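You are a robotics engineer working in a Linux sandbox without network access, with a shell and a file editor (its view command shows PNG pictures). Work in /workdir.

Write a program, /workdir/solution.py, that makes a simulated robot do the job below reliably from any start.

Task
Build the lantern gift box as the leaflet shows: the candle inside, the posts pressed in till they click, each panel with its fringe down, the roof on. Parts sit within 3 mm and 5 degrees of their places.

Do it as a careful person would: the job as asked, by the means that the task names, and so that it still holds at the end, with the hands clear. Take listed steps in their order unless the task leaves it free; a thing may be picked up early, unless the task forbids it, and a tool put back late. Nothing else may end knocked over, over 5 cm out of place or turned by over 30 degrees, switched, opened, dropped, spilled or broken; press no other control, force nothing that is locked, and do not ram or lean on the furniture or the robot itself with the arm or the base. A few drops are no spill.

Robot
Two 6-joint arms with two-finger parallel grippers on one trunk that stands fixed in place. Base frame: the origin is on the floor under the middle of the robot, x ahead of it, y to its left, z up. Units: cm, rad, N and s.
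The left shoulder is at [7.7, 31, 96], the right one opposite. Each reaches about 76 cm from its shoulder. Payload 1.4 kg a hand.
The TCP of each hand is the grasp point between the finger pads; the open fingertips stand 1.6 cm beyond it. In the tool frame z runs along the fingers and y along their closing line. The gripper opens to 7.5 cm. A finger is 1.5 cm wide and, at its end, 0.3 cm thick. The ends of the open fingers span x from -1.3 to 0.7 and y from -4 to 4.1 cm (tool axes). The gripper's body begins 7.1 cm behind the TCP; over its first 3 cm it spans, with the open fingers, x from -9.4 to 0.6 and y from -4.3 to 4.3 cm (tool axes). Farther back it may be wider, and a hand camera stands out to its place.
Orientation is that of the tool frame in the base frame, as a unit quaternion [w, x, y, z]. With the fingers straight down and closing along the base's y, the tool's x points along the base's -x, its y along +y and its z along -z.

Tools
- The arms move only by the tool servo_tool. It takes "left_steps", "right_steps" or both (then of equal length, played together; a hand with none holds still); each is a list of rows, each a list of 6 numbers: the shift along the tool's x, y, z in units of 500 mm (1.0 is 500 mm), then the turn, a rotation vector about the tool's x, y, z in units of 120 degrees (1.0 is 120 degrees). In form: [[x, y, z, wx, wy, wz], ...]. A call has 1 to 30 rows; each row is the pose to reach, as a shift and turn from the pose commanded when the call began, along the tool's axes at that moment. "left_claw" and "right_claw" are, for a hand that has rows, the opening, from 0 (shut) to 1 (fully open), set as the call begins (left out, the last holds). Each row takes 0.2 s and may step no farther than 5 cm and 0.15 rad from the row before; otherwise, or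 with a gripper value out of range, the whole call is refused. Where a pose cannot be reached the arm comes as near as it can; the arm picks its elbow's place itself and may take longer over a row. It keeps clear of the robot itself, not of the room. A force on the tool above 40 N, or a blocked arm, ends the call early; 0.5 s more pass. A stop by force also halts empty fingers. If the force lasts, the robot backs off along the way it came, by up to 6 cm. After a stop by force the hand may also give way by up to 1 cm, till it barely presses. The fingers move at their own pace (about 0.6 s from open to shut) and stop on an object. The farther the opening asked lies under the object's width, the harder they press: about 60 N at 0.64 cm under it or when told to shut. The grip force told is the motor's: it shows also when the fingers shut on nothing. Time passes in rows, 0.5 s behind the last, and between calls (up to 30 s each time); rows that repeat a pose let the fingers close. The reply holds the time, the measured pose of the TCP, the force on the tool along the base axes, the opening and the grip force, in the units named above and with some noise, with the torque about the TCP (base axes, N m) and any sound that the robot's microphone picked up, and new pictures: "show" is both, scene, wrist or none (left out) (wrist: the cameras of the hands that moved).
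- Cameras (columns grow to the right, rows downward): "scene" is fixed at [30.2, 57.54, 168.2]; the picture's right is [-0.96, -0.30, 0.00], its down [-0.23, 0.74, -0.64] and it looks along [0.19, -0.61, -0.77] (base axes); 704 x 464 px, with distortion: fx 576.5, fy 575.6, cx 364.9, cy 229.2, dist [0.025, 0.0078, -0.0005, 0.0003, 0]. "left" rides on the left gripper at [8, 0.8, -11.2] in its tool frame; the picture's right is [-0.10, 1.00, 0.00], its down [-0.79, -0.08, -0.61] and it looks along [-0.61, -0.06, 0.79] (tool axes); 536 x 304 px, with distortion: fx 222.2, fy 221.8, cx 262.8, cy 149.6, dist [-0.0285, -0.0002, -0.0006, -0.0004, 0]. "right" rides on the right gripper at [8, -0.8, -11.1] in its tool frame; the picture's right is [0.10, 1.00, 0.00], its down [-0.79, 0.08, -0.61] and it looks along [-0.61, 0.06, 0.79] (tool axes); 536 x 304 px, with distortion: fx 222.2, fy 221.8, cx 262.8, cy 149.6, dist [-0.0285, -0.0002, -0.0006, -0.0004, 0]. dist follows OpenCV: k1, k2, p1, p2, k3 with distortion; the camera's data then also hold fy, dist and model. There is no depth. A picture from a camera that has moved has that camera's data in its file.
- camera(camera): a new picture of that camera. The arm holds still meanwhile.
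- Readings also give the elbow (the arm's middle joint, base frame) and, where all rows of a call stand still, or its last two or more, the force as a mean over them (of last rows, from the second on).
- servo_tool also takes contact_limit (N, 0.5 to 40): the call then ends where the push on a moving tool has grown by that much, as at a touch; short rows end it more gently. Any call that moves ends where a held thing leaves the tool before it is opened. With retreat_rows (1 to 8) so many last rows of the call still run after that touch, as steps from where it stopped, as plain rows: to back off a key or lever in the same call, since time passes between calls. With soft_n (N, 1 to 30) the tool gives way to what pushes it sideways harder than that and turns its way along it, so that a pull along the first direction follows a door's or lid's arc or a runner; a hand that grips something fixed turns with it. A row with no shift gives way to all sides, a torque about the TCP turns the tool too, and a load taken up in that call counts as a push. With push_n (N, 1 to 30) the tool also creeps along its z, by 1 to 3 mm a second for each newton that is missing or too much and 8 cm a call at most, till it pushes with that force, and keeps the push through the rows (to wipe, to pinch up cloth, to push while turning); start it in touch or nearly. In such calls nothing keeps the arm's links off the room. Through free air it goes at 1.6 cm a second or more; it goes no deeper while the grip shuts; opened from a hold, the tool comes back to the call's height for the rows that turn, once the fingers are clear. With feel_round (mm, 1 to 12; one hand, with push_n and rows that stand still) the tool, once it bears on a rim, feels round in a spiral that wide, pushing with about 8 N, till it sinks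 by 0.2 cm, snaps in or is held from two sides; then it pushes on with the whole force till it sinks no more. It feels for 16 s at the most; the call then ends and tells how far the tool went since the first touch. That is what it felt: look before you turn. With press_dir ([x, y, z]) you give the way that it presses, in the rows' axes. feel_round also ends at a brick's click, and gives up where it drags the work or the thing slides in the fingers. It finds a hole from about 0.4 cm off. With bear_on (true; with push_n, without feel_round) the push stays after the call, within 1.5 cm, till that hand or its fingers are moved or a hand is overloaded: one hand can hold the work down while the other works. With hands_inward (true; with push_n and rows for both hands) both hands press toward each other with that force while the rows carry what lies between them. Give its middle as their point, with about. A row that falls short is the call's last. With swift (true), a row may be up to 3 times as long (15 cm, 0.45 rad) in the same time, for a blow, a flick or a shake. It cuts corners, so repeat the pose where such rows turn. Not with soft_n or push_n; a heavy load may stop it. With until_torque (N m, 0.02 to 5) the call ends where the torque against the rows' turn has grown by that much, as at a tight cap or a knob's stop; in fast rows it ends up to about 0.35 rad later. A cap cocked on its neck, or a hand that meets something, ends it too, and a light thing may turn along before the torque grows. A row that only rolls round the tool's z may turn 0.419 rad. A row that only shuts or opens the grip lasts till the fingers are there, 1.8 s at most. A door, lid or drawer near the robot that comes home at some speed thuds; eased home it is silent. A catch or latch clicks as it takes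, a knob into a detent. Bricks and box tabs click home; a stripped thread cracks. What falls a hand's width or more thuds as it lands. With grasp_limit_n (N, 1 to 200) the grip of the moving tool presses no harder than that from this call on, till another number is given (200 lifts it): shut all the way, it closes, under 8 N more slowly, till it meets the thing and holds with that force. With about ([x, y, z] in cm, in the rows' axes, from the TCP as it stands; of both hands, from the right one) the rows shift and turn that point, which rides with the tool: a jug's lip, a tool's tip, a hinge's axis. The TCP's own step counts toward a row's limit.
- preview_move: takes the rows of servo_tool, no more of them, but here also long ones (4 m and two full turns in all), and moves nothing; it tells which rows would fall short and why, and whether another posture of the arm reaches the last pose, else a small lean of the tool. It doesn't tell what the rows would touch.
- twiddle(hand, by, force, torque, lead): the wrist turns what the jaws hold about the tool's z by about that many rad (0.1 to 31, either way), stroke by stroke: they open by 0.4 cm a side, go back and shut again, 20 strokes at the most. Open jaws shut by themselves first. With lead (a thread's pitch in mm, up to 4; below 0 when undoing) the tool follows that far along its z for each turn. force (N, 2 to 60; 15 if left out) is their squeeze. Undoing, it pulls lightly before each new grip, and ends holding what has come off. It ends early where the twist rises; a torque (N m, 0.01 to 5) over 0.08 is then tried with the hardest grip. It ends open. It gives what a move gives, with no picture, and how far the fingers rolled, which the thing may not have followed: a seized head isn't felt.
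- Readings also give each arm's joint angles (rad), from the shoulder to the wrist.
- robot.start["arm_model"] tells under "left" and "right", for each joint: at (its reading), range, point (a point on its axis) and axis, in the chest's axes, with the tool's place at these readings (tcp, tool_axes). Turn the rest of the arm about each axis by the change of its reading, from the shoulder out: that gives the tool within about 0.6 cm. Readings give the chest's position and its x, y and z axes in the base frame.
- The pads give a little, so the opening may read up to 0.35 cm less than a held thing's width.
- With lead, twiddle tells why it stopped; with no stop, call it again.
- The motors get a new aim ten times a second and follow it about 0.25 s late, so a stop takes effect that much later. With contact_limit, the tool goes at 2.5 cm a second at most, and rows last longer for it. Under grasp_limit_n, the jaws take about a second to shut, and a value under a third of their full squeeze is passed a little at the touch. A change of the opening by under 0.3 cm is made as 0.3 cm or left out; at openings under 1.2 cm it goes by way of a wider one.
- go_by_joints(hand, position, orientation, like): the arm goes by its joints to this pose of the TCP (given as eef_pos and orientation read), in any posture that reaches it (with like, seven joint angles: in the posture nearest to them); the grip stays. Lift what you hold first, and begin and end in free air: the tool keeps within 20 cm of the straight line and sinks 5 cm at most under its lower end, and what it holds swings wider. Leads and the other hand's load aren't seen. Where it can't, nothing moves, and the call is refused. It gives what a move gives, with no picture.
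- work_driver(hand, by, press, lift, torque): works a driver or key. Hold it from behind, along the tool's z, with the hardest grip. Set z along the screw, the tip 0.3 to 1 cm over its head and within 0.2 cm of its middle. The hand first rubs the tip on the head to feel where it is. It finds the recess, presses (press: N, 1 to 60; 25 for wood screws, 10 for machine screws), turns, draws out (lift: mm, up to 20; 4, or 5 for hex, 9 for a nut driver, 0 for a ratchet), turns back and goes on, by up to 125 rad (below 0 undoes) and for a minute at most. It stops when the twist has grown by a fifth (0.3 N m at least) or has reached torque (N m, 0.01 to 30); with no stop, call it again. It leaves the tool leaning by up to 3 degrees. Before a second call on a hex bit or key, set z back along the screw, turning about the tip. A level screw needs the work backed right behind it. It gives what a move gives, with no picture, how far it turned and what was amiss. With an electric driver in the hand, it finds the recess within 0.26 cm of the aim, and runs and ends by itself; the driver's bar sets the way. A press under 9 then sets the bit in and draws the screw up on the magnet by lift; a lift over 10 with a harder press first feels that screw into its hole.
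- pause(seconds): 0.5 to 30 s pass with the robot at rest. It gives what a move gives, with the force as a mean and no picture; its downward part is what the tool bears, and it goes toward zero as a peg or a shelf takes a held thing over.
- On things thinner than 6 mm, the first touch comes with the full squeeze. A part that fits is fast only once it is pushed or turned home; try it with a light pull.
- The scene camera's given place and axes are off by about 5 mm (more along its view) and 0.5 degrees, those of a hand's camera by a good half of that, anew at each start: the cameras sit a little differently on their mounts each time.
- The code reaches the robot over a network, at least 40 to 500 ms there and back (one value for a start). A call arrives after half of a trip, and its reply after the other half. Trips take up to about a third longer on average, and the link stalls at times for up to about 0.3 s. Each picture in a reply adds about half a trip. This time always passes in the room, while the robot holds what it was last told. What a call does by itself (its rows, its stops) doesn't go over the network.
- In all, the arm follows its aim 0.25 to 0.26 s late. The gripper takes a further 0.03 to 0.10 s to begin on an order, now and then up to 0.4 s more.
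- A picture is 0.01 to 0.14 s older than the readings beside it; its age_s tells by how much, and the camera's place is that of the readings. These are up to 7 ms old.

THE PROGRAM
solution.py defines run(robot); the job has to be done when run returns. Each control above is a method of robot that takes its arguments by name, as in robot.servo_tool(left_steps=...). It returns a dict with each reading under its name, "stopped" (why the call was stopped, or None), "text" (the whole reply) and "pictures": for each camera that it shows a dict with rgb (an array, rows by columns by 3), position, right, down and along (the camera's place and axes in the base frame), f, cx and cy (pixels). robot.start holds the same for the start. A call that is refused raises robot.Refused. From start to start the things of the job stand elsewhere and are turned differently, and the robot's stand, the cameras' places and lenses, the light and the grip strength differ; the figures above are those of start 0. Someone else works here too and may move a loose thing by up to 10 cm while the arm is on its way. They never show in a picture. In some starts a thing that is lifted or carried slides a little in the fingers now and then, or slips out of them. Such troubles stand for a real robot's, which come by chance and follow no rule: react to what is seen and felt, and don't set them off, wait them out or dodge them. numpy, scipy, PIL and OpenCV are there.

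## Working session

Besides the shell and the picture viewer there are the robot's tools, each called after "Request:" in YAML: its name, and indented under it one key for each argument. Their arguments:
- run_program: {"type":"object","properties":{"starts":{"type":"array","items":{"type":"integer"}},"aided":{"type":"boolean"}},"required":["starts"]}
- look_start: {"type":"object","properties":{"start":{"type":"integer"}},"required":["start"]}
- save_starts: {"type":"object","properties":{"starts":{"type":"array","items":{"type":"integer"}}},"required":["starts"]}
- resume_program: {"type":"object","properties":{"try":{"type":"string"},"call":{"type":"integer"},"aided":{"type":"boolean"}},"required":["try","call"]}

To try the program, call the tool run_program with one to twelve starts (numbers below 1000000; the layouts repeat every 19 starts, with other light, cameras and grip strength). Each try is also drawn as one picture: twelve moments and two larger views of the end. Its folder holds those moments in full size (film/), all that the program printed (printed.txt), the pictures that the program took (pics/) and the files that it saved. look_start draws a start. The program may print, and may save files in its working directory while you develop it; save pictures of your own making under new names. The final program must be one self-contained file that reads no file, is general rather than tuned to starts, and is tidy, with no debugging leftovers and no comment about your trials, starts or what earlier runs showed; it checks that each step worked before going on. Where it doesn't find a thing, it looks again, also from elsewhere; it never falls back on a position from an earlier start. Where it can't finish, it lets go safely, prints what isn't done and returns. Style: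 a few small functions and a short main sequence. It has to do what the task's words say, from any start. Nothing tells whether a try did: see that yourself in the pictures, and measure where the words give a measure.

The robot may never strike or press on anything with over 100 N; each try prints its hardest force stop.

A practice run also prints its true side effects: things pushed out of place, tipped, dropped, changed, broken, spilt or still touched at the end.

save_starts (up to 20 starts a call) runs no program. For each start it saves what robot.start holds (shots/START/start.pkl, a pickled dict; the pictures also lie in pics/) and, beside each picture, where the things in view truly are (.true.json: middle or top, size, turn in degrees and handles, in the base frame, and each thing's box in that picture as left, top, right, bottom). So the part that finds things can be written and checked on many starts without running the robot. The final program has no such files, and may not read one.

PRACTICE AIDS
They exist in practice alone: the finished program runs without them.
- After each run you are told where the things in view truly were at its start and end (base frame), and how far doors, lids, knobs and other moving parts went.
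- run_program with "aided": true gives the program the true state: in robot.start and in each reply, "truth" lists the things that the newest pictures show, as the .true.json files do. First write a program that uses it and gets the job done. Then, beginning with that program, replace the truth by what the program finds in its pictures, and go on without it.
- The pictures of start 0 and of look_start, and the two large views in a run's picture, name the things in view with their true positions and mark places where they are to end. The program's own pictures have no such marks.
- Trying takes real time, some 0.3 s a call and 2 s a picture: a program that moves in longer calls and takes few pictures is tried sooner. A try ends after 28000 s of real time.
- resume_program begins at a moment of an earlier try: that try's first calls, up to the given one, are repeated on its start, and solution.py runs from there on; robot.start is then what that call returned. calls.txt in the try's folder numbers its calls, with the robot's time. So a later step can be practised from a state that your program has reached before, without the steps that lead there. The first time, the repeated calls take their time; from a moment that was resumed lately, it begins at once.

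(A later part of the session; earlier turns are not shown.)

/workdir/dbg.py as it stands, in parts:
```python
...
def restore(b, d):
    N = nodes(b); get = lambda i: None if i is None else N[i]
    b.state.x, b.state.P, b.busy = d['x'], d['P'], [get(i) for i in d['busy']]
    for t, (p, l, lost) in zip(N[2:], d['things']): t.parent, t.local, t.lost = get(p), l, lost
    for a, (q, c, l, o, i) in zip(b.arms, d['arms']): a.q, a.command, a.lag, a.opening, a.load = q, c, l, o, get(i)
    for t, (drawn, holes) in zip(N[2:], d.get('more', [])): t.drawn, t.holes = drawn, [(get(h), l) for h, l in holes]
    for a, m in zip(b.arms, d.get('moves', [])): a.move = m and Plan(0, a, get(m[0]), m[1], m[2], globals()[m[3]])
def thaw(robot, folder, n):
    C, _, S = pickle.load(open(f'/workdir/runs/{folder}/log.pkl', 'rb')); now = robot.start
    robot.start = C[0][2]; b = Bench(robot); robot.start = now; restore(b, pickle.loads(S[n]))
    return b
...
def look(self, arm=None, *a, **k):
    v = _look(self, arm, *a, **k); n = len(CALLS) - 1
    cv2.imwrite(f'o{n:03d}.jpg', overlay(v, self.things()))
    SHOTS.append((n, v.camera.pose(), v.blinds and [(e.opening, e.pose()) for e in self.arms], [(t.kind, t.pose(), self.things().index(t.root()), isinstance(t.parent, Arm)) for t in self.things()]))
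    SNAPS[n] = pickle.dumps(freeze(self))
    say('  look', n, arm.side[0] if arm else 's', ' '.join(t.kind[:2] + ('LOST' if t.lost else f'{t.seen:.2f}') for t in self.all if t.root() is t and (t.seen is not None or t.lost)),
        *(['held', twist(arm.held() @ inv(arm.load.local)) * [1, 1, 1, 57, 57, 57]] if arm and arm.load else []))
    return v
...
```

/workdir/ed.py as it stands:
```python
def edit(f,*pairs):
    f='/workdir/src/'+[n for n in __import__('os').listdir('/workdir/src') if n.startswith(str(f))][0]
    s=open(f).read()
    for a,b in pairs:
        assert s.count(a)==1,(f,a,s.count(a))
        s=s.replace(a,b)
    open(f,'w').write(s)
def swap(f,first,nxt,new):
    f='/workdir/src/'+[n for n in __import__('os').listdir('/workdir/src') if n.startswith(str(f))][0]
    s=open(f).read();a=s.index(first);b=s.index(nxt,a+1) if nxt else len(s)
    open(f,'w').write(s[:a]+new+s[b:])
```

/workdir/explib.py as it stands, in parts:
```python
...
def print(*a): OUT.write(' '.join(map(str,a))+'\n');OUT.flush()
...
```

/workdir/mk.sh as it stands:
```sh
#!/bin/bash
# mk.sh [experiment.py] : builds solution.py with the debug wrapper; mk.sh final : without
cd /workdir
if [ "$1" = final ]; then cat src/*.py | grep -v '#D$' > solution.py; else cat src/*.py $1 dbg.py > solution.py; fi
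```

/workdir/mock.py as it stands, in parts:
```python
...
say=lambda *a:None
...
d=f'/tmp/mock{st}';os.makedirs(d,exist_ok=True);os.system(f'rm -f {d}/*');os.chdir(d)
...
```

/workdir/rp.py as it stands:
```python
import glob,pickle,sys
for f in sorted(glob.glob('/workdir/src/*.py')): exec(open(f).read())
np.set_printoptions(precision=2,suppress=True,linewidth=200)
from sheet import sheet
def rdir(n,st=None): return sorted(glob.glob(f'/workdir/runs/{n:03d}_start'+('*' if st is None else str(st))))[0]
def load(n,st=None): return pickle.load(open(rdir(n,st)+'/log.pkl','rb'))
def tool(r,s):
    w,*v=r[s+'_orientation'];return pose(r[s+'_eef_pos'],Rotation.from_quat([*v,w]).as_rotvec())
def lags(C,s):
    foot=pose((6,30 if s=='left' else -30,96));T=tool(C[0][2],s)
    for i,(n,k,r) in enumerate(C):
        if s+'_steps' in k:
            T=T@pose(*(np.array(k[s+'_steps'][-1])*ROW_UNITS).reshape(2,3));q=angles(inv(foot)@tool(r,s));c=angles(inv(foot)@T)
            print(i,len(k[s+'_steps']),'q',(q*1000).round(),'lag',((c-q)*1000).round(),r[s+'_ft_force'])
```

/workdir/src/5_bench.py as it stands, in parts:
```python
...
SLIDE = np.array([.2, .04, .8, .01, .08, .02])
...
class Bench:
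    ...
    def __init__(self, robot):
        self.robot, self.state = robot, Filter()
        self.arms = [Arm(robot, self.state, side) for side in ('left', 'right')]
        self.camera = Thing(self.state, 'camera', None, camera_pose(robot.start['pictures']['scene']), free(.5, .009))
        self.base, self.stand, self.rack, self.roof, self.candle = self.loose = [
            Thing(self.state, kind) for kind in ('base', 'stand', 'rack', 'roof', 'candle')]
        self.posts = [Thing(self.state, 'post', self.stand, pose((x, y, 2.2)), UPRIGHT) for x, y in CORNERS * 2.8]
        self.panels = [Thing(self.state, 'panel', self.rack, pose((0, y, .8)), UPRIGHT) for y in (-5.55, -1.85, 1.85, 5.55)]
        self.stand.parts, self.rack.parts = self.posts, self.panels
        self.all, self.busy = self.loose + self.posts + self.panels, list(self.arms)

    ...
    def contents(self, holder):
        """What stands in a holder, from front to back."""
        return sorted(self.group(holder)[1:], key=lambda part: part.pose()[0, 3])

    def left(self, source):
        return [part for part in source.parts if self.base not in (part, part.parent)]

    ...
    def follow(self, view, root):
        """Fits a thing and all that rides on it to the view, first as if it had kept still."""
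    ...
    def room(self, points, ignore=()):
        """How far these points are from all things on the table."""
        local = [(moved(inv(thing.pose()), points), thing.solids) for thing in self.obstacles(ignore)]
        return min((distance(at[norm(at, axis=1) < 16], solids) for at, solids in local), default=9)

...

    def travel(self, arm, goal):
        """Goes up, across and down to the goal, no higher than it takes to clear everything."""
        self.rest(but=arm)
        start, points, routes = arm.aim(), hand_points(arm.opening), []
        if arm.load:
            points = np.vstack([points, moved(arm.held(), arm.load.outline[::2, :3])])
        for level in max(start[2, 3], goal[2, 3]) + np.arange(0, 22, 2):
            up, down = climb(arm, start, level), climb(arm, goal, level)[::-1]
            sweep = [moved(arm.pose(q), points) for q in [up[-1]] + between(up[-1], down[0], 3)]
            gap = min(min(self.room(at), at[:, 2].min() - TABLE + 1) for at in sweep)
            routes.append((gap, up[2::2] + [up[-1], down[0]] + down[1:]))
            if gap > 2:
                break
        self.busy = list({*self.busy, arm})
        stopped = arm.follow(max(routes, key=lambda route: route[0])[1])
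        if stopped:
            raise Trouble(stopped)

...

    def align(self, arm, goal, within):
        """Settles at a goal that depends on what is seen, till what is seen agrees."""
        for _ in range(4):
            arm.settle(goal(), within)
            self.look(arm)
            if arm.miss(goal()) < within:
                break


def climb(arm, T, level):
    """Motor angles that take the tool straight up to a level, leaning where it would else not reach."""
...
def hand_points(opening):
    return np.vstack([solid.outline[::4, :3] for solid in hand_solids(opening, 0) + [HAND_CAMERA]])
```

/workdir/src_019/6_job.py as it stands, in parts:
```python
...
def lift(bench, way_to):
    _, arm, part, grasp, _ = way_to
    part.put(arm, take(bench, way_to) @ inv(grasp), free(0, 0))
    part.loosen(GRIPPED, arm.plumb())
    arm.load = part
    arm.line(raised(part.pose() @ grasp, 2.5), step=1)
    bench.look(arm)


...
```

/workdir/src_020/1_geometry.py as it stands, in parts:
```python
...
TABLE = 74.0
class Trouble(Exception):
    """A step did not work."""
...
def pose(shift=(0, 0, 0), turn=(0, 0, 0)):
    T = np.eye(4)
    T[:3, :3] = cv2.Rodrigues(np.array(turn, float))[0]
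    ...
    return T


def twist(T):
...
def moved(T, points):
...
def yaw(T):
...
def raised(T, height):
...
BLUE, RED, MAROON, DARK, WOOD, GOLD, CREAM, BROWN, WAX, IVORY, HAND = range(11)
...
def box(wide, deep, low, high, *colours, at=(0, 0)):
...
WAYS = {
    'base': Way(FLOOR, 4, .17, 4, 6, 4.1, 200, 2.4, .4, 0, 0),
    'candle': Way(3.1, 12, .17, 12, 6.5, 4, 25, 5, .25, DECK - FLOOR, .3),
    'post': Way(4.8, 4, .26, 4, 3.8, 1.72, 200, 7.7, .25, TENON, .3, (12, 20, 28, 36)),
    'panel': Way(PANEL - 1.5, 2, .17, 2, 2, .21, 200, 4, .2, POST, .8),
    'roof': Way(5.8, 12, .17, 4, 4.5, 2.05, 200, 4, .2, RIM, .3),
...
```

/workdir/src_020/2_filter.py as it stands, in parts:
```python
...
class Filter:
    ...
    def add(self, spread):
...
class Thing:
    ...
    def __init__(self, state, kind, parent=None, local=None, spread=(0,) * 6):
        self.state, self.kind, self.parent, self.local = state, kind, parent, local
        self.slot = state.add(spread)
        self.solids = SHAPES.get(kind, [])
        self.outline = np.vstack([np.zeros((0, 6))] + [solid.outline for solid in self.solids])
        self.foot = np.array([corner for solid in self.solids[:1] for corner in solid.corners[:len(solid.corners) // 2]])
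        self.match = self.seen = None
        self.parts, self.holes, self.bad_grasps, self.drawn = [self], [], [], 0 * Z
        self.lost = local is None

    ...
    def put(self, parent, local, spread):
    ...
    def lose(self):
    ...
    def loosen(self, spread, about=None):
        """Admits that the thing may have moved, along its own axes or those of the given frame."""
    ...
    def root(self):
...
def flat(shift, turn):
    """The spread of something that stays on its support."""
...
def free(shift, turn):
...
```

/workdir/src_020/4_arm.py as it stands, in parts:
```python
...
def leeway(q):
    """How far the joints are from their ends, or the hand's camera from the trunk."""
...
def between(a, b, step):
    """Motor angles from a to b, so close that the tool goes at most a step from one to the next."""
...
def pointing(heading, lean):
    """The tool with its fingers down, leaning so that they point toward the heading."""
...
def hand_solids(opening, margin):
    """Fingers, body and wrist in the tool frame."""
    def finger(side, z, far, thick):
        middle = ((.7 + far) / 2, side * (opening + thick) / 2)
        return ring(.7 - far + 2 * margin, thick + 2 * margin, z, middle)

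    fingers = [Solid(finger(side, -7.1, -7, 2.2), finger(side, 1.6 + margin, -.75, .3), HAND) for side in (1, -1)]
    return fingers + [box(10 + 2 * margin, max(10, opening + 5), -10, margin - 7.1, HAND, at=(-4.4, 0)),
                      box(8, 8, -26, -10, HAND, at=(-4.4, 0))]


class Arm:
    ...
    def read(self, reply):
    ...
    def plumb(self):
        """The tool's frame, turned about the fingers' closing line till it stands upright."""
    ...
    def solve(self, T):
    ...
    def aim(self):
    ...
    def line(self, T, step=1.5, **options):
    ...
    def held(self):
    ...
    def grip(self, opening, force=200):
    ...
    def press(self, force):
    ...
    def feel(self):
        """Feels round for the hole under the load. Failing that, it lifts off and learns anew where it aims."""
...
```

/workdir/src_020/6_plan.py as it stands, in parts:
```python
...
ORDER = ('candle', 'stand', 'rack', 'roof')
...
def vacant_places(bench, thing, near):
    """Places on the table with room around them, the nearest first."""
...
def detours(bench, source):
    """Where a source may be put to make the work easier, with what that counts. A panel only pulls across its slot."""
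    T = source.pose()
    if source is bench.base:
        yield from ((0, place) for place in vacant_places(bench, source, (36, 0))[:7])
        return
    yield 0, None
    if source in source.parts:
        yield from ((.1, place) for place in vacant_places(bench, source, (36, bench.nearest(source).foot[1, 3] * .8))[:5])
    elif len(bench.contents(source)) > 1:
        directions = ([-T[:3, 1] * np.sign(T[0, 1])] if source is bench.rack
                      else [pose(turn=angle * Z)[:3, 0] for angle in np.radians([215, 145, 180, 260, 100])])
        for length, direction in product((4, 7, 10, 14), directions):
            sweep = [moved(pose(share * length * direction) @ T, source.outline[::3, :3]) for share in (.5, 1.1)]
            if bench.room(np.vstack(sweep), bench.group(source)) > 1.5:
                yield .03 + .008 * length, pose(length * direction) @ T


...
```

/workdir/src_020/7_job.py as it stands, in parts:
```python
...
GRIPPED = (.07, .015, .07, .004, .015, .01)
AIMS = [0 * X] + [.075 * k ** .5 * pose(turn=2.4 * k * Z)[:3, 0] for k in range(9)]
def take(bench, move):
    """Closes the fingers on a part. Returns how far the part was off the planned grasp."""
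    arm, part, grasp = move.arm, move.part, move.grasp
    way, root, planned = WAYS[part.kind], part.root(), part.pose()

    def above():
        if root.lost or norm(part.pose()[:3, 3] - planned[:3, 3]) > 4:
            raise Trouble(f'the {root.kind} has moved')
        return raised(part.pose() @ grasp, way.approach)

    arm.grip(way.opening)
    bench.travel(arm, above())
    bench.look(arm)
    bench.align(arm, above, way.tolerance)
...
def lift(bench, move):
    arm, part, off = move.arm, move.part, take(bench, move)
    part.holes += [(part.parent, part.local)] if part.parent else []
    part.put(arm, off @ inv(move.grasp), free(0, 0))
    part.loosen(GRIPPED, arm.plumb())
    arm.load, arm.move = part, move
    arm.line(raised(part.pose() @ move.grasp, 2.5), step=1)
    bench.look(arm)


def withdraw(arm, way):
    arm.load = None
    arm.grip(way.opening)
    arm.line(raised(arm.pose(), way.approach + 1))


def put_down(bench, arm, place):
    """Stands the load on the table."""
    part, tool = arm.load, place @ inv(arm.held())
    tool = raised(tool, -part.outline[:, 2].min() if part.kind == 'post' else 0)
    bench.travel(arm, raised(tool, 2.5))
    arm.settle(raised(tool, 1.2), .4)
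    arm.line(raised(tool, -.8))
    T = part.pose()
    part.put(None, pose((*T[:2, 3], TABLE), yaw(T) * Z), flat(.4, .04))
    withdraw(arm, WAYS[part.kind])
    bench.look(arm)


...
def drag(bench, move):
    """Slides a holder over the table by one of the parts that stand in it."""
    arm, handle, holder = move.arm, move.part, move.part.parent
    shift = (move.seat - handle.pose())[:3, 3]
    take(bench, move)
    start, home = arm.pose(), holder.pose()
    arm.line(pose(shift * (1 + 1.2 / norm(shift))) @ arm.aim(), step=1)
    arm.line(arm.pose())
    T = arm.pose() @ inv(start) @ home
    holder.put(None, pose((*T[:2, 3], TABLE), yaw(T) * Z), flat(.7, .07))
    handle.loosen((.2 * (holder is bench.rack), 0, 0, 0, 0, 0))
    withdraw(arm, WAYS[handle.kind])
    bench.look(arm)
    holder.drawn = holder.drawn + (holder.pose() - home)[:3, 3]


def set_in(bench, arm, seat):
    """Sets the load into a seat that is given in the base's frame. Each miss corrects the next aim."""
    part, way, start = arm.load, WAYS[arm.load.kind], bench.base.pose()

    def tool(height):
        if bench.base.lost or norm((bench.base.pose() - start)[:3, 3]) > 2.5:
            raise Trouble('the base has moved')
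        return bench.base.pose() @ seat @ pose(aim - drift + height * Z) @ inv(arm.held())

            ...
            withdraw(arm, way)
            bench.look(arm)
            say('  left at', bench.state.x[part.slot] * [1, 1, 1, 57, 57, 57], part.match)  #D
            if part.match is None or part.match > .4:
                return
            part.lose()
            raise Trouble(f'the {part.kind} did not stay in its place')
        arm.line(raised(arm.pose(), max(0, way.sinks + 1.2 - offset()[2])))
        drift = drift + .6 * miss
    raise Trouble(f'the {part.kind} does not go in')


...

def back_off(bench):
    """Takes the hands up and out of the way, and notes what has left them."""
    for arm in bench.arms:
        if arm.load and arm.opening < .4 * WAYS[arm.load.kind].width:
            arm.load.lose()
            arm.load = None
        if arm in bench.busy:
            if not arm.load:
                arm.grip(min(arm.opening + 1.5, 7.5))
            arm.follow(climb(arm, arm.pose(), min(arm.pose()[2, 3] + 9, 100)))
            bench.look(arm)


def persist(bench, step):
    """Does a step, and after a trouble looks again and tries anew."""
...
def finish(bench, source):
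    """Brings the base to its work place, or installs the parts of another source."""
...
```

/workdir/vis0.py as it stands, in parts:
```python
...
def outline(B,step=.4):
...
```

```bash
cd /workdir
python3 - <<'EOF'
from ed import *
edit(4,("""    return fingers + [box(10 + 2 * margin, max(10, opening + 5), -10, margin - 7.1, HAND, at=(-4.4, 0)),
                      box(8, 8, -26, -10, HAND, at=(-4.4, 0))]""",
"""    return fingers + [box(5.4, opening + 4.4, -7.1, -4.5, HAND, at=(-6.7, 0)), box(8, 8, -26, -10, HAND, at=(-4.4, 0)),
                      box(10 + 2 * margin, max(10, opening + 5), -10, margin - 7.1, HAND, at=(-4.4, 0))]"""),
('"""Fingers, body and wrist in the tool frame."""','"""Fingers, knuckles, wrist and body in the tool frame."""'))
swap(5,"    def travel(self","    def align(self",'''    def move(self, arm, goal):
        """Goes up, across and down to the goal, no higher than it takes to clear everything."""
        start, points, routes = arm.aim(), hand_points(arm.opening), []
        sag = np.clip((start - arm.pose())[2, 3], 0, 3)
        if arm.load:
            points = np.vstack([points, moved(arm.held(), arm.load.outline[::2, :3])])
        for level in max(start[2, 3], goal[2, 3]) + np.arange(0, 22, 2):
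            up, down = climb(arm, start, level), climb(arm, goal, level)[::-1]
            sweep = [moved(arm.pose(q), points) - sag * Z for q in [up[-1]] + between(up[-1], down[0], 3)]
            gap = min(min(self.room(at), at[:, 2].min() - TABLE + 1) for at in sweep)
            routes.append((gap, up[2::2] + [up[-1], down[0]] + down[1:]))
            if gap > 3:
                break
        self.busy.add(arm)
        stopped = arm.follow(max(routes, key=lambda route: route[0])[1])
        if stopped:
            raise Trouble(stopped)

    def rest(self, but=None):
        """Parks the arms at the sides."""
        for arm in self.arms:
            if arm in self.busy and arm is not but:
                outward = pose(turn=.95 * np.sign(arm.foot[1, 3]) * Z)
                self.move(arm, arm.foot @ outward @ pose((27, 0, 4)) @ pointing(0, .35))
                self.busy.remove(arm)

    def travel(self, arm, goal):
        self.rest(but=arm)
        self.move(arm, goal)

    def witness(self, arm):
        """Looks at a load from its side with the other hand's camera, which shows how it has slid in the fingers."""
        other, T, views = self.arms[arm is self.arms[0]], arm.load.pose(), []
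        for turn, away in product(np.arange(-.9, 1, .3), (22, 28, 34)):
            heading = np.arctan2(*(T - other.foot)[1::-1, 3]) + turn
            ahead = pose(turn=heading * Z)[:3, 0]
            goal = pose(T[:3, 3] - away * ahead + 13 * Z) @ pointing(heading, .6)
            if leeway(other.solve(goal)) > .1 and goal[0, 3] > 22:
                views.append((abs(ahead @ arm.pose()[:3, 1]) - .02 * away - .2 * abs(turn), goal))
        if views:
            other.grip(7.5)
            self.move(other, max(views, key=lambda view: view[0])[1])
            arm.load.loosen(SLIDE + (.6, 0, 0, 0, 0, 0), arm.plumb())
            self.look(other)

''')
edit(5,("self.loose + self.posts + self.panels, list(self.arms)","self.loose + self.posts + self.panels, set(self.arms)"))
edit(7,("""        drift = drift + .6 * miss
""","""        bench.witness(arm)
        drift = drift + .6 * miss
"""))
s=open('dbg.py').read()
s=s.replace("d['P'], [get(i) for i in d['busy']]","d['P'], {get(i) for i in d['busy']}")
s=s.replace("""*(['held', twist(arm.held() @ inv(arm.load.local)) * [1, 1, 1, 57, 57, 57]] if arm and arm.load else []))""","""*[w for a in self.arms if a.load for w in ['held', twist(a.held() @ inv(a.load.local)) * [1, 1, 1, 57, 57, 57]]])""")
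open('dbg.py','w').write(s)
EOF
cat > e.py <<'EOF'


RESUME = [('021_start108', 307), ('021_start100', 313), ('021_start97', 335)]
def build(bench):
    import pickle
    robot = bench.robot
    for folder, n in RESUME:
        if abs(pickle.load(open(f'/workdir/runs/{folder}/log.pkl', 'rb'))[0][n][2]['clock'] - robot.start['clock']) < 15: break
    bench.__dict__.update(thaw(robot, folder, n).__dict__)
    for kind in ORDER:
        if bench.left(getattr(bench, kind)): finish(bench, getattr(bench, kind))
_Bench = Bench
def run(robot):
    bench = _Bench.__new__(_Bench); bench.robot = robot
    build(bench); bench.rest()
EOF
./mk.sh; timeout 500 python3 mock.py 4 | tail -5; grep -E '^(307|310|313|335)\b' runs/021_start108/calls.txt | cut -c1-200; python3 -c "
import pickle
for f,n in [('021_start108', 307), ('021_start100', 313), ('021_start97', 335)]: print(pickle.load(open(f'/workdir/runs/{f}/log.pkl','rb'))[0][n][2]['clock'])"; sed -n '305,309p' runs/021_start108/calls.txt | cut -c1-160
```

```text
16 base l15 carry|35 candle l5 install|55 post r15 install|79 post r15 install|100 post r20 install|121 post r25 install|142 panel l10 install|165 panel l10 install|185 panel l15 install|205 panel l15 install|225 roof r10 install|
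4 [] installed 10 calls 249
307 731.9 s servo_tool
310 738.8 s servo_tool
313 745.1 s servo_tool
335 783.5 s servo_tool
731.9
670.7
774.6
305 729.1 s servo_tool
306 731.1 s servo_tool
307 731.9 s servo_tool
308 734.6 s servo_tool
309 738.0 s servo_tool
```

```bash
cd /workdir; sed -i 's/< 15: break/< 12: break/' e.py; ./mk.sh e.py
```

```text
(no output)
```

Request:
resume_program:
  try: "021_start108"
  call: 307
  aided: true

```text
start 108: the program ran to its end; ended at 828 s after 47 calls; force stops 0; side effects: none; picture: runs/022_start108/film.png
truly, at the start (base frame, cm): lantern base middle [41.6, 4.3, 75.2], turned 178.0 degrees; battery candle middle [58.7, 30.3, 76.8], turned 28.0 degrees; lantern panel middle [40.5, 27.2, 79.6], turned -118.0 degrees; lantern panel middle [43.7, 25.5, 79.6], turned -118.0 degrees; lantern panel middle [47.0, 23.8, 79.6], turned -118.0 degrees; lantern panel middle [50.3, 22.0, 79.6], turned -118.0 degrees; lantern roof middle [41.9, -30.4, 77.5], turned 146.0 degrees; lantern post middle [63.5, 0.3, 80.5], turned -94.0 degrees; lantern post middle [69.1, -0.1, 80.5], turned -94.0 degrees; lantern post middle [63.1, -5.3, 80.5], turned -94.0 degrees; lantern post middle [68.7, -5.7, 80.5], turned -94.0 degrees; panel rack middle [45.4, 24.6, 75.2], turned -118.0 degrees; yellow gift soap middle [44.0, 76.5, 75.6], turned 0.0 degrees
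truly, at the end (base frame, cm): lantern base middle [32.1, 4.3, 75.2], turned 178.0 degrees; battery candle middle [32.0, 4.3, 78.5], turned -35.0 degrees; lantern panel middle [32.1, 8.9, 81.2], turned 178.0 degrees; lantern panel middle [27.5, 4.5, 81.2], turned 88.0 degrees; lantern panel middle [31.9, -0.2, 81.2], turned 178.0 degrees; lantern panel middle [36.7, 4.2, 81.2], turned 88.0 degrees; lantern roof middle [32.1, 4.3, 89.1], turned 178.0 degrees; lantern post middle [36.8, 8.8, 80.7], turned -2.0 degrees; lantern post middle [36.5, -0.4, 80.7], turned -1.0 degrees; lantern post middle [27.3, -0.1, 80.7], turned -1.0 degrees; lantern post middle [27.6, 9.1, 80.7], turned -2.0 degrees; yellow gift soap middle [44.0, 76.5, 75.6], turned 0.0 degrees; panel rack middle [45.2, 24.7, 75.2], turned -118.0 degrees
```

```bash
cd /workdir; cut -c1-130 runs/022_start108/out.txt | head -40; python3 tr.py 22 108 0 30
```

```text
PLAN 0 t731 panel left 0 lean 10 install [36.93  4.32] [ 4.6 -0. ]
    trials [0.55 0.51]
  look 2 l ba0.89 st0.98 ro0.97 pa0.55 held [-0.04  0.    0.01 -0.03 -0.54 -0.11]
  settle 3 x1 0.03
    trials [0.7  0.81]
  look 4 l ba0.89 st1.00 ro0.97 pa0.70 held [-0.04  0.01  0.02 -0.04 -0.57 -0.12]
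  hover [ 0.01 -0.02 10.59  0.05 -0.07 -0.  ] aim [0. 0.] drift [0. 0.]
  down [-0.07 -0.01  8.34  0.06  0.11  0.07]
   ! 6 stopped in row 5 (left hand): the force on the tool changed by as much as was asked; the commanded pose now lies on the row
    trials [0.77 0.76]
  look 7 l ba0.82 st0.99 ro0.94 pa0.77 held [-0.01  0.01  0.06  0.04 -0.76 -0.16]
  end [-0.07  0.02  4.69  0.56  0.29  0.18]
    trials [0.9]
  look 11 r ba0.84 st0.97 ra0.95 pa0.90 held [ 0.23  0.01  0.54  0.25 -2.21  0.5 ]
  settle 14 x3 0.12
    trials [0.56 0.68]
  look 15 l ba0.89 st0.99 ro0.95 pa0.56 held [ 0.18 -0.02  0.52  0.12 -2.09  0.39]
  hover [ 0.09  0.06 10.73  0.27  0.08  0.25] aim [0. 0.] drift [-0.04 -0.  ]
  down [ 0.01 -0.02  8.27  0.22  0.33 -0.16]
  look 18 l ba0.81 st0.97 held [ 0.17 -0.02  0.52  0.12 -2.09  0.39]
  end [ 0.01  0.05 -0.01  0.76  0.03 -0.07]
  look 21 l ba0.85 st0.99 ro0.50
  left at [ 0.    0.01 -0.   -0.04 -0.   -0.05] 1.00
PLAN 21 t771 roof right 0.03 lean 10 install [ 42.23 -30.57] [ 0. -0.]
  look 26 r st0.97 ro0.84
  settle 27 x1 0.12
  look 28 r st0.98 ro0.89
  look 30 r st0.82 ro0.89
  took roof 2.09 [ 0.13  0.06  0.08 -0.05  0.03 -0.15]
    trials [0.93]
  look 33 r st0.86 ro0.93 held [-0.    0.   -0.02 -0.23  0.01 -0.12]
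    trials [0.84 0.82]
  look 35 r st1.00 ra0.98 ro0.84 held [-0.01  0.01 -0.01 -0.22  0.04 -0.11]
  settle 38 x3 0.03
    trials [0.82 0.83]
  look 39 r st1.00 ra1.00 ro0.82 held [-0.01  0.01 -0.01 -0.21  0.07 -0.1 ]
  hover [0.02 0.02 1.46 0.11 0.25 0.12] aim [0. 0.] drift [0. 0.]
  down [-0.11 -0.08  0.19  0.23  0.29  0.12]
    trials [0.86 0.83]
  look 42 r st1.00 ra1.00 ro0.86 held [-0.01  0.01 -0.01 -0.06  0.7  -0.1 ]
2 est [ 4.58 -0.32 19.56] yaw 0.1 tilt 0.3 true [ 4.6 -0.2 19.1] 0.0 2 base [32.0, 4.3] 178.0 None
4 est [ 4.57 -0.15 17.84] yaw 90.0 tilt 0.1 true [ 4.6 -0.1 17.4] 0.0 2 base [32.0, 4.3] 178.0 None
7 est [ 4.58 -0.1  11.94] yaw 0.2 tilt 0.6 true [ 4.5  0.  11.5] 0.0 1 base [32.1, 4.3] 178.0 stopped in row 5 (left hand): 
11 est [ 4.65  0.09 17.95] yaw 89.3 tilt 0.9 true [ 4.5  0.  18.1] 0.0 1 base [32.1, 4.3] 178.0 None
15 est [ 4.63 -0.23 17.98] yaw 0.2 tilt 0.3 true [ 4.6 -0.2 18. ] 1.0 0 base [32.1, 4.3] 178.0 None
18 est [ 4.58 -0.16  7.24] yaw 89.9 tilt 0.8 true [ 4.5 -0.1  7.3] 0.0 1 base [32.1, 4.3] 178.0 None
```

Request:
resume_program:
  try: "021_start100"
  call: 313
  aided: true

```text
start 100: the program ran to its end; ended at 841 s after 86 calls; force stops 0; side effects: none; picture: runs/023_start100/film.png
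truly, at the start (base frame, cm): lantern base middle [62.2, 24.2, 75.2], turned -20.0 degrees; battery candle middle [61.4, 47.9, 76.8], turned -128.0 degrees; lantern panel middle [38.4, 43.7, 79.6], turned -108.0 degrees; lantern panel middle [41.9, 42.5, 79.6], turned -108.0 degrees; lantern panel middle [45.4, 41.4, 79.6], turned -108.0 degrees; lantern panel middle [49.0, 40.2, 79.6], turned -108.0 degrees; lantern roof middle [48.1, -13.7, 77.5], turned -105.0 degrees; lantern post middle [34.9, 18.5, 80.5], turned -93.0 degrees; lantern post middle [40.5, 18.2, 80.5], turned -93.0 degrees; lantern post middle [34.7, 12.9, 80.5], turned -93.0 degrees; lantern post middle [40.3, 12.7, 80.5], turned -93.0 degrees; post stand middle [37.6, 15.6, 75.1], turned -93.0 degrees; panel rack middle [43.7, 41.9, 75.2], turned -108.0 degrees
truly, at the end (base frame, cm): lantern base middle [33.6, 29.1, 75.2], turned -90.0 degrees; lantern panel middle [33.5, 33.7, 81.2], turned -180.0 degrees; lantern roof middle [33.6, 29.1, 89.1], turned 0.0 degrees; lantern post middle [38.1, 33.7, 80.7], turned -90.0 degrees; panel rack middle [43.5, 42.0, 75.2], turned -107.0 degrees
```

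Request:
resume_program:
  try: "021_start97"
  call: 335
  aided: true

```text
start 97: the program crashed; ended at 2117 s after 716 calls; force stops 0; side effects: ln panel0 is still touched; picture: runs/024_start97/film.png
truly, at the start (base frame, cm): lantern base middle [52.3, -7.2, 75.2], turned -86.0 degrees; battery candle middle [43.7, 11.1, 76.8], turned -104.0 degrees; lantern panel middle [52.1, 11.5, 79.6], turned -79.0 degrees; lantern panel middle [55.7, 12.2, 79.6], turned -79.0 degrees; lantern panel middle [59.3, 12.9, 79.6], turned -79.0 degrees; lantern panel middle [63.0, 13.6, 79.6], turned -79.0 degrees; lantern roof middle [55.7, -43.5, 77.5], turned -15.0 degrees; lantern post middle [38.8, -23.8, 80.5], turned -73.0 degrees; lantern post middle [44.1, -22.2, 80.5], turned -73.0 degrees; lantern post middle [40.4, -29.2, 80.5], turned -73.0 degrees; lantern post middle [45.7, -27.6, 80.5], turned -73.0 degrees; post stand middle [42.2, -25.7, 75.1], turned -73.0 degrees; yellow gift soap middle [39.0, 61.5, 75.6], turned 0.0 degrees; red gift tray right inner wall middle [37.0, 71.7, 74.1], turned to 0.0 degrees (shut 90.0, open 0.0); red gift tray right wall top middle [37.0, 74.5, 74.1], turned to 0.0 degrees (shut 90.0, open 0.0); red gift tray right front ear middle [27.4, 77.0, 74.1], turned to 0.0 degrees (shut 90.0, open 0.0)
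truly, at the end (base frame, cm): lantern base middle [31.2, 26.7, 75.2], turned 7.0 degrees; lantern panel middle [29.5, 30.9, 97.3], turned 9.0 degrees; lantern panel middle [26.6, 26.0, 81.2], turned -83.0 degrees; lantern panel middle [31.7, 22.1, 81.2], turned 7.0 degrees; lantern panel middle [35.7, 27.2, 81.2], turned -83.0 degrees; lantern roof middle [55.7, -43.5, 77.5], turned -15.0 degrees; lantern post middle [27.2, 21.5, 80.7], turned 7.0 degrees; lantern post middle [26.1, 30.7, 80.7], turned 7.0 degrees; lantern post middle [35.2, 31.8, 80.7], turned 8.0 degrees; lantern post middle [36.3, 22.6, 80.7], turned 7.0 degrees; panel rack middle [54.0, 12.0, 75.2], turned -80.0 degrees; yellow gift soap middle [39.0, 61.5, 75.6], turned 0.0 degrees; post stand middle [41.3, -24.0, 75.1], turned -69.0 degrees
truly, parts that move: red gift tray right inner wall turns from 90 (shut) to 0 (open) degrees: 0 at the start, 0 to 0 on the way, 0 at the end; red gift tray right wall top turns from 90 (shut) to 0 (open) degrees: 0 at the start, 0 to 0 on the way, 0 at the end; red gift tray right front ear turns from 90 (shut) to 0 (open) degrees: 0 at the start, 0 to 0 on the way, 0 at the end; red gift tray right outer wall turns from 90 (shut) to 0 (open) degrees: 0 at the start, 0 to 0 on the way, 0 at the end
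Traceback (most recent call last):
  File "solution.py", line 1293, in run
    try: _run(Spy(robot))
         ~~~~^^^^^^^^^^^^
  File "solution.py", line 1220, in run
    build(bench); bench.rest()
    ~~~~~^^^^^^^
  File "solution.py", line 1216, in build
    if bench.left(getattr(bench, kind)): finish(bench, getattr(bench, kind))
                                         ~~~~~~^^^^^^^^^^^^^^^^^^^^^^^^^^^^^
  File "solution.py", line 1175, in finish
    persist(bench, lambda: advance(bench, source))
    ~~~~~~~^^^^^^^^^^^^^^^^^^^^^^^^^^^^^^^^^^^^^^^
  File "solution.py", line 1152, in persist
    return step()
  File "solution.py", line 1175, in <lambda>
    persist(bench, lambda: advance(bench, source))
                           ~~~~~~~^^^^^^^^^^^^^^^
  File "solution.py", line 1169, in advance
    move.action(bench, move)
    ~~~~~~~~~~~^^^^^^^^^^^^^
  File "solution.py", line 1132, in install
    set_in(bench, move.arm, move.seat)
    ~~~~~~^^^^^^^^^^^^^^^^^^^^^^^^^^^^
  File "solution.py", line 1126, in set_in
    raise Trouble(f'the {part.kind} does not go in')
<run_path>.Trouble: the panel does not go in
```

```bash
cd /workdir; ls runs | tail -4; grep -E 'look .* r |trials|end|TROUBLE' runs/024_start97/out.txt | cut -c1-130 | head -24; python3 tr.py 24 97 0 30; echo; python3 tr.py 23 100 0 30
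```

```text
021_start97
022_start108
023_start100
024_start97
    trials [0.79 0.86]
    trials [0.8  0.79]
    trials [0.88 0.88]
  end [-0.32 -0.01  9.76 -0.06  1.18  0.16]
    trials [0.59 0.71]
  look 11 r ba0.89 ra1.00 pa0.59 held [ 1.25 -0.   -0.54 -0.09  2.55 -0.17]
    trials [0.61 0.88]
    trials [0.86 0.91]
    trials [0.85 0.88]
    trials [0.9]
    trials [0.86 0.89]
  end [ 0.14  0.06  9.49 -0.09 -0.08 -0.21]
    trials [0.65 0.92]
  look 27 r ba0.93 ra1.00 pa0.92 held [ 2.21  0.   -0.49 -0.06  4.49  0.03]
    trials [0.85 0.84]
    trials [0.95]
  end [ 0.01 -0.01  1.57 -0.32  0.24 -0.12]
    trials [0.85 0.82]
  look 36 r ba0.93 ra1.00 pa0.85 held [ 2.15 -0.01 -0.76 -0.07  3.59 -0.13]
    trials [0.9]
    trials [0.88]
    trials [0.94]
  end [ 0.14 -0.08  9.88 -0.12  0.42  0.23]
    trials [0.8  0.76]
2 est [ 0.    4.51 19.83] yaw 89.9 tilt 0.5 true [-1.8  4.4 20. ] 0.0 5 base [32.4, 24.1] 1.0 None
4 est [-0.04  4.63 17.9 ] yaw 0.3 tilt 0.6 true [-1.8  4.6 18.1] 0.0 5 base [32.4, 24.1] 1.0 None
6 est [ 0.16  4.61 17.  ] yaw 0.2 tilt 1.2 true [-1.7  4.5 17.3] 0.0 3 base [32.4, 24.1] 1.0 None
11 est [-0.75  4.64 18.95] yaw 0.3 tilt 2.7 true [-1.7  4.6 18.6] 0.0 3 base [32.4, 24.1] 1.0 None
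14 est [-0.71  4.57 16.91] yaw 0.1 tilt 0.8 true [-1.2  4.6 17.6] 89.0 0 base [32.4, 24.1] 1.0 None
17 est [-0.26  4.65 18.08] yaw 0.0 tilt 0.5 true [-0.6  4.6 18.6] 0.0 1 base [32.4, 24.1] 1.0 None
19 est [-0.22  4.54 18.13] yaw 89.9 tilt 0.3 true [-0.5  4.5 18.4] 89.0 0 base [32.4, 24.1] 1.0 None
21 est [-0.34  4.63 18.02] yaw 90.0 tilt 0.2 true [-0.5  4.6 18.2] 0.0 1 base [32.4, 24.1] 1.0 None
23 est [-0.18  4.53 16.74] yaw 89.8 tilt 0.1 true [-0.5  4.5 16.9] 89.0 2 base [32.4, 24.1] 1.0 None
27 est [-0.38  4.53 18.14] yaw 89.8 tilt 2.5 true [-0.4  4.5 18.2] 0.0 3 base [32.4, 24.1] 1.0 None
29 est [-0.06  4.51 17.61] yaw 89.8 tilt 0.5 true [-0.1  4.5 17.6] 0.0 0 base [32.4, 24.1] 1.0 None

2 est [ 4.65  0.17 19.73] yaw 90.0 tilt 0.4 true [ 4.7  0.1 19.1] 0.0 0 base [33.5, 29.1] -90.0 None
6 est [ 4.6   0.12 17.89] yaw 0.1 tilt 0.2 true [ 4.7  0.1 17.3] 0.0 0 base [33.5, 29.1] -90.0 None
8 est [ 4.58  0.28 17.47] yaw 0.7 tilt 1.2 true [ 4.6  0.2 17. ] 1.0 2 base [33.5, 29.1] -90.0 None
13 est [ 4.49  0.17 17.89] yaw 0.3 tilt 1.6 true [ 4.6  0.2 17.8] 1.0 2 base [33.5, 29.1] -90.0 None
15 est [ 4.49 -0.03 17.77] yaw 0.3 tilt 0.2 true [ 4.6  0.1 17.7] 1.0 0 base [33.5, 29.1] -90.0 None
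17 est [ 4.64 -0.13 17.26] yaw 0.8 tilt 1.1 true [ 4.7  0.  17.2] 1.0 1 base [33.5, 29.1] -90.0 None
21 est [ 4.63 -0.11 18.5 ] yaw 0.5 tilt 0.9 true [ 4.8  0.  18.3] 1.0 1 base [33.5, 29.1] -90.0 None
24 est [ 4.48  0.06 17.81] yaw 0.5 tilt 0.5 true [ 4.5  0.2 17.7] 1.0 0 base [33.5, 29.1] -90.0 None
26 est [ 4.34  0.04 17.25] yaw 0.5 tilt 1.0 true [ 4.4  0.1 17.2] 1.0 1 base [33.5, 29.1] -90.0 None
30 est [ 4.2   0.14 18.04] yaw 0.2 tilt 0.5 true [ 4.2  0.2 17.9] 1.0 1 base [33.6, 29.1] -90.0 None
```

```bash
cd /workdir; python3 - <<'EOF'
from ed import *
edit(2,("self.parts, self.holes, self.bad_grasps, self.drawn = [self], [], [], 0 * Z",
        "self.parts, self.bad_grasps, self.drawn = [self], [], 0 * Z\n        self.holes = [(parent, local)] if parent else []"))
edit(6,("    elif len(bench.contents(source)) > 1:","    elif len(bench.contents(source)) > 1 and all(part.parent for part in source.parts):"))
edit(7,("    part.holes += [(part.parent, part.local)] if part.parent else []\n",""),
("""    tool = raised(tool, -part.outline[:, 2].min() if part.kind == 'post' else 0)
""",""))
swap(7,"def set_in(","def back_off(",'''def set_in(bench, arm, holder, seat):
    """Sets the load into a seat in a holder's frame, and tells if it went in. Each miss corrects the next aim."""
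    part, way, start = arm.load, WAYS[arm.load.kind], holder.pose()
    if holder is not bench.base:
        way = way._replace(sinks=1.5, entered=.4, presses=())

    def tool(height):
        if holder.lost or norm((holder.pose() - start)[:3, 3]) > 2.5:
            raise Trouble(f'the {holder.kind} has moved')
        return holder.pose() @ seat @ pose(aim - drift + height * Z) @ inv(arm.held())

    def offset():
        return (moved(inv(holder.pose() @ seat) @ part.pose(), part.foot) - part.foot).mean(0)

    def entered():
        return offset()[2] < way.sinks - way.entered

    rel = lambda: twist(inv(holder.pose() @ seat) @ part.pose()) * [1, 1, 1, 57, 57, 57]  #D
    aim = drift = 0 * Z
    part.holes.append((holder, seat))
    bench.travel(arm, tool(way.sinks + 2.5))
    bench.look(arm)
    for aim in AIMS:
        bench.align(arm, lambda: tool(way.sinks + .6), .12)
        arm.snapped = False
        say('  hover', rel(), 'aim', aim[:2], 'drift', drift[:2])  #D
        arm.line(tool(way.sinks - 2 * way.entered), step=.4)
        say('  down', rel())  #D
        miss = (offset() - aim).clip(-.25, .25) * (1, 1, 0)
        if way.presses and not entered() and abs(miss).max() < .25:
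            arm.feel()
            say('  felt', rel(), arm.snapped)  #D
        elif entered():
            arm.line(tool(0 if way.presses else -.6), contact_limit=10)
        for force in way.presses:
            if entered() and not arm.snapped:
                arm.press(force)
                say('  press', force, rel(), arm.snapped)  #D
        holder.loosen(flat(.15, .01))
        part.loosen(GRIPPED, arm.plumb())
        bench.look(arm)
        say('  end', rel())  #D
        if arm.snapped if way.presses else abs(offset()).max() < .45:
            leave(bench, arm, holder, seat)
            return True
        arm.line(raised(arm.pose(), max(0, way.sinks + 1.2 - offset()[2])))
        bench.witness(arm)
        drift = drift + .6 * miss
    return False


def leave(bench, arm, holder, seat):
    """Lets go of a seated part and checks that it stays."""
    part = arm.load
    part.put(holder, seat, free(.08, .01))
    withdraw(arm)
    bench.look(arm)
    say('  left at', bench.state.x[part.slot] * [1, 1, 1, 57, 57, 57], part.match)  #D
    if part.match is not None and part.match < .4:
        part.lose()
        raise Trouble(f'the {part.kind} did not stay in its place')


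def put_away(bench, arm):
    """Frees the hand: a post or panel goes back into its holder, all else onto the table."""
    part = arm.load
    if part and (part in bench.loose or not set_in(bench, arm, *part.holes[0])):
        put_down(bench, arm, vacant_places(bench, part, (36, .8 * arm.foot[1, 3]))[0])


def install(bench, move):
    if not move.arm.load:
        lift(bench, move)
    if not set_in(bench, move.arm, bench.base, move.seat):
        put_away(bench, move.arm)
        raise Trouble(f'the {move.part.kind} does not go in')


''')
edit(7,("""def withdraw(arm, way):
    arm.load = None
    arm.grip(way.opening)""","""def withdraw(arm):
    way, arm.load = WAYS[arm.move.part.kind], None
    arm.grip(way.opening)"""),
("    withdraw(arm, WAYS[part.kind])\n","    withdraw(arm)\n"),("    withdraw(arm, WAYS[handle.kind])\n","    withdraw(arm)\n"),
("    arm.load, arm.move = part, move\n","    arm.load = part\n"),
("    way, root, planned = WAYS[part.kind], part.root(), part.pose()\n","    way, root, planned = WAYS[part.kind], part.root(), part.pose()\n    arm.move = move\n"),
("""            if arm.load:
                persist(bench, lambda: put_down(bench, arm, vacant_places(bench, arm.load, (40, arm.foot[1, 3]))[0]))
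""","""            persist(bench, lambda: put_away(bench, arm))
"""))
s=open('dbg.py').read()
s=s.replace("t.drawn, t.holes = drawn, [(get(h), l) for h, l in holes]","t.drawn, t.holes = drawn, [(get(h), l) for h, l in holes] or t.holes")
open('dbg.py','w').write(s)
EOF
cat > e.py <<'EOF'


RESUME = [('021_start108', 307), ('021_start100', 313), ('021_start97', 335)]
def thawed(robot):
    import pickle
    for folder, n in RESUME:
        if abs(pickle.load(open(f'/workdir/runs/{folder}/log.pkl', 'rb'))[0][n][2]['clock'] - robot.start['clock']) < 12: break
    global Bench
    Bench = _Bench
    return thaw(robot, folder, n)
def build(bench):
    for kind in ORDER:
        if bench.left(getattr(bench, kind)): finish(bench, getattr(bench, kind))
_run0 = run
def run(robot):
    global Bench, _Bench
    _Bench, Bench = Bench, thawed
    _run0(robot)
EOF
./mk.sh; timeout 560 python3 mock.py 4 drop:post:2:3 drop:roof:1:2 move:rack:130:3:-2 | tail -5; ./mk.sh e.py
```

```text
16 base l15 carry|35 candle l5 install|55 post r15 install|79 post r15 install|TROUBLE the post slipped out|93 post r15 install|114 post r20 install|135 post r25 install|156 panel l10 install|TROUBLE the panel is not between the fingers|169 panel l10 install|189 panel l10 install|209 panel l15 install|229 panel l15 install|249 roof r10 install|TROUBLE the roof slipped out|264 roof r10 install|
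4 [['drop', 'post', '2', '3'], ['drop', 'roof', '1', '2'], ['move', 'rack', '130', '3', '-2']] installed 10 calls 286
```

```bash
cd /workdir; python3 - <<'EOF'
from ed import *
edit(7,("""        put_down(bench, arm, vacant_places(bench, part, (36, .8 * arm.foot[1, 3]))[0])
""","""        place = vacant_places(bench, part, (36, .8 * arm.foot[1, 3]))[0]
        put_down(bench, arm, place @ pose(turn=yaw(part.pose()) * Z))
"""))
EOF
./mk.sh e.py
```

```text
(no output)
```

Request:
resume_program:
  try: "021_start97"
  call: 335
  aided: true

```text
start 97: the program ran to its end; ended at 1276 s after 248 calls; force stops 0; side effects: none; picture: runs/025_start97/film.png
truly, at the start (base frame, cm): lantern base middle [52.3, -7.2, 75.2], turned -86.0 degrees; battery candle middle [43.7, 11.1, 76.8], turned -104.0 degrees; lantern panel middle [52.1, 11.5, 79.6], turned -79.0 degrees; lantern panel middle [55.7, 12.2, 79.6], turned -79.0 degrees; lantern panel middle [59.3, 12.9, 79.6], turned -79.0 degrees; lantern panel middle [63.0, 13.6, 79.6], turned -79.0 degrees; lantern roof middle [55.7, -43.5, 77.5], turned -15.0 degrees; lantern post middle [38.8, -23.8, 80.5], turned -73.0 degrees; lantern post middle [44.1, -22.2, 80.5], turned -73.0 degrees; lantern post middle [40.4, -29.2, 80.5], turned -73.0 degrees; lantern post middle [45.7, -27.6, 80.5], turned -73.0 degrees; post stand middle [42.2, -25.7, 75.1], turned -73.0 degrees; yellow gift soap middle [39.0, 61.5, 75.6], turned 0.0 degrees; red gift tray right inner wall middle [37.0, 71.7, 74.1], turned to 0.0 degrees (shut 90.0, open 0.0); red gift tray right wall top middle [37.0, 74.5, 74.1], turned to 0.0 degrees (shut 90.0, open 0.0); red gift tray right front ear middle [27.4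, 77.0, 74.1], turned to 0.0 degrees (shut 90.0, open 0.0)
truly, at the end (base frame, cm): lantern base middle [32.4, 24.1, 75.2], turned 1.0 degrees; lantern panel middle [56.7, -2.0, 74.1], turned 102.0 degrees; lantern panel middle [27.7, 24.0, 81.2], turned -89.0 degrees; lantern panel middle [32.4, 19.4, 81.2], turned 1.0 degrees; lantern panel middle [37.0, 24.1, 81.2], turned -89.0 degrees; lantern roof middle [55.7, -43.5, 77.5], turned -15.0 degrees; lantern post middle [27.8, 19.4, 80.7], turned 1.0 degrees; lantern post middle [27.7, 28.6, 80.7], turned 1.0 degrees; lantern post middle [36.9, 28.7, 80.7], turned 2.0 degrees; lantern post middle [37.0, 19.5, 80.7], turned 1.0 degrees; yellow gift soap middle [39.0, 61.5, 75.6], turned 0.0 degrees; red gift tray right inner wall middle [37.0, 71.7, 74.1], turned to 0.0 degrees (shut 90.0, open 0.0); red gift tray right wall top middle [37.0, 74.5, 74.1], turned to 0.0 degrees (shut 90.0, open 0.0); red gift tray right outer wall middle [37.0, 77.3, 74.1], turned to 0.0 degrees (shut 90.0, open 0.0); post stand middle [41.3, -24.0, 75.1], turned -69.0 degrees; red gift tray right back ear middle [46.6, 77.0, 74.1], turned to 0.0 degrees (shut 90.0, open 0.0)
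truly, parts that move: red gift tray right inner wall turns from 90 (shut) to 0 (open) degrees: 0 at the start, 0 to 0 on the way, 0 at the end; red gift tray right wall top turns from 90 (shut) to 0 (open) degrees: 0 at the start, 0 to 0 on the way, 0 at the end; red gift tray right front ear turns from 90 (shut) to 0 (open) degrees: 0 at the start, 0 to 0 on the way, 0 at the end; red gift tray right outer wall turns from 90 (shut) to 0 (open) degrees: 0 at the start, 0 to 0 on the way, 0 at the end; red gift tray right back ear turns from 90 (shut) to 0 (open) degrees: 0 at the start, 0 to 0 on the way, 0 at the end
Stopped: the panel is nowhere to be seen. Not done: panel, roof.
```

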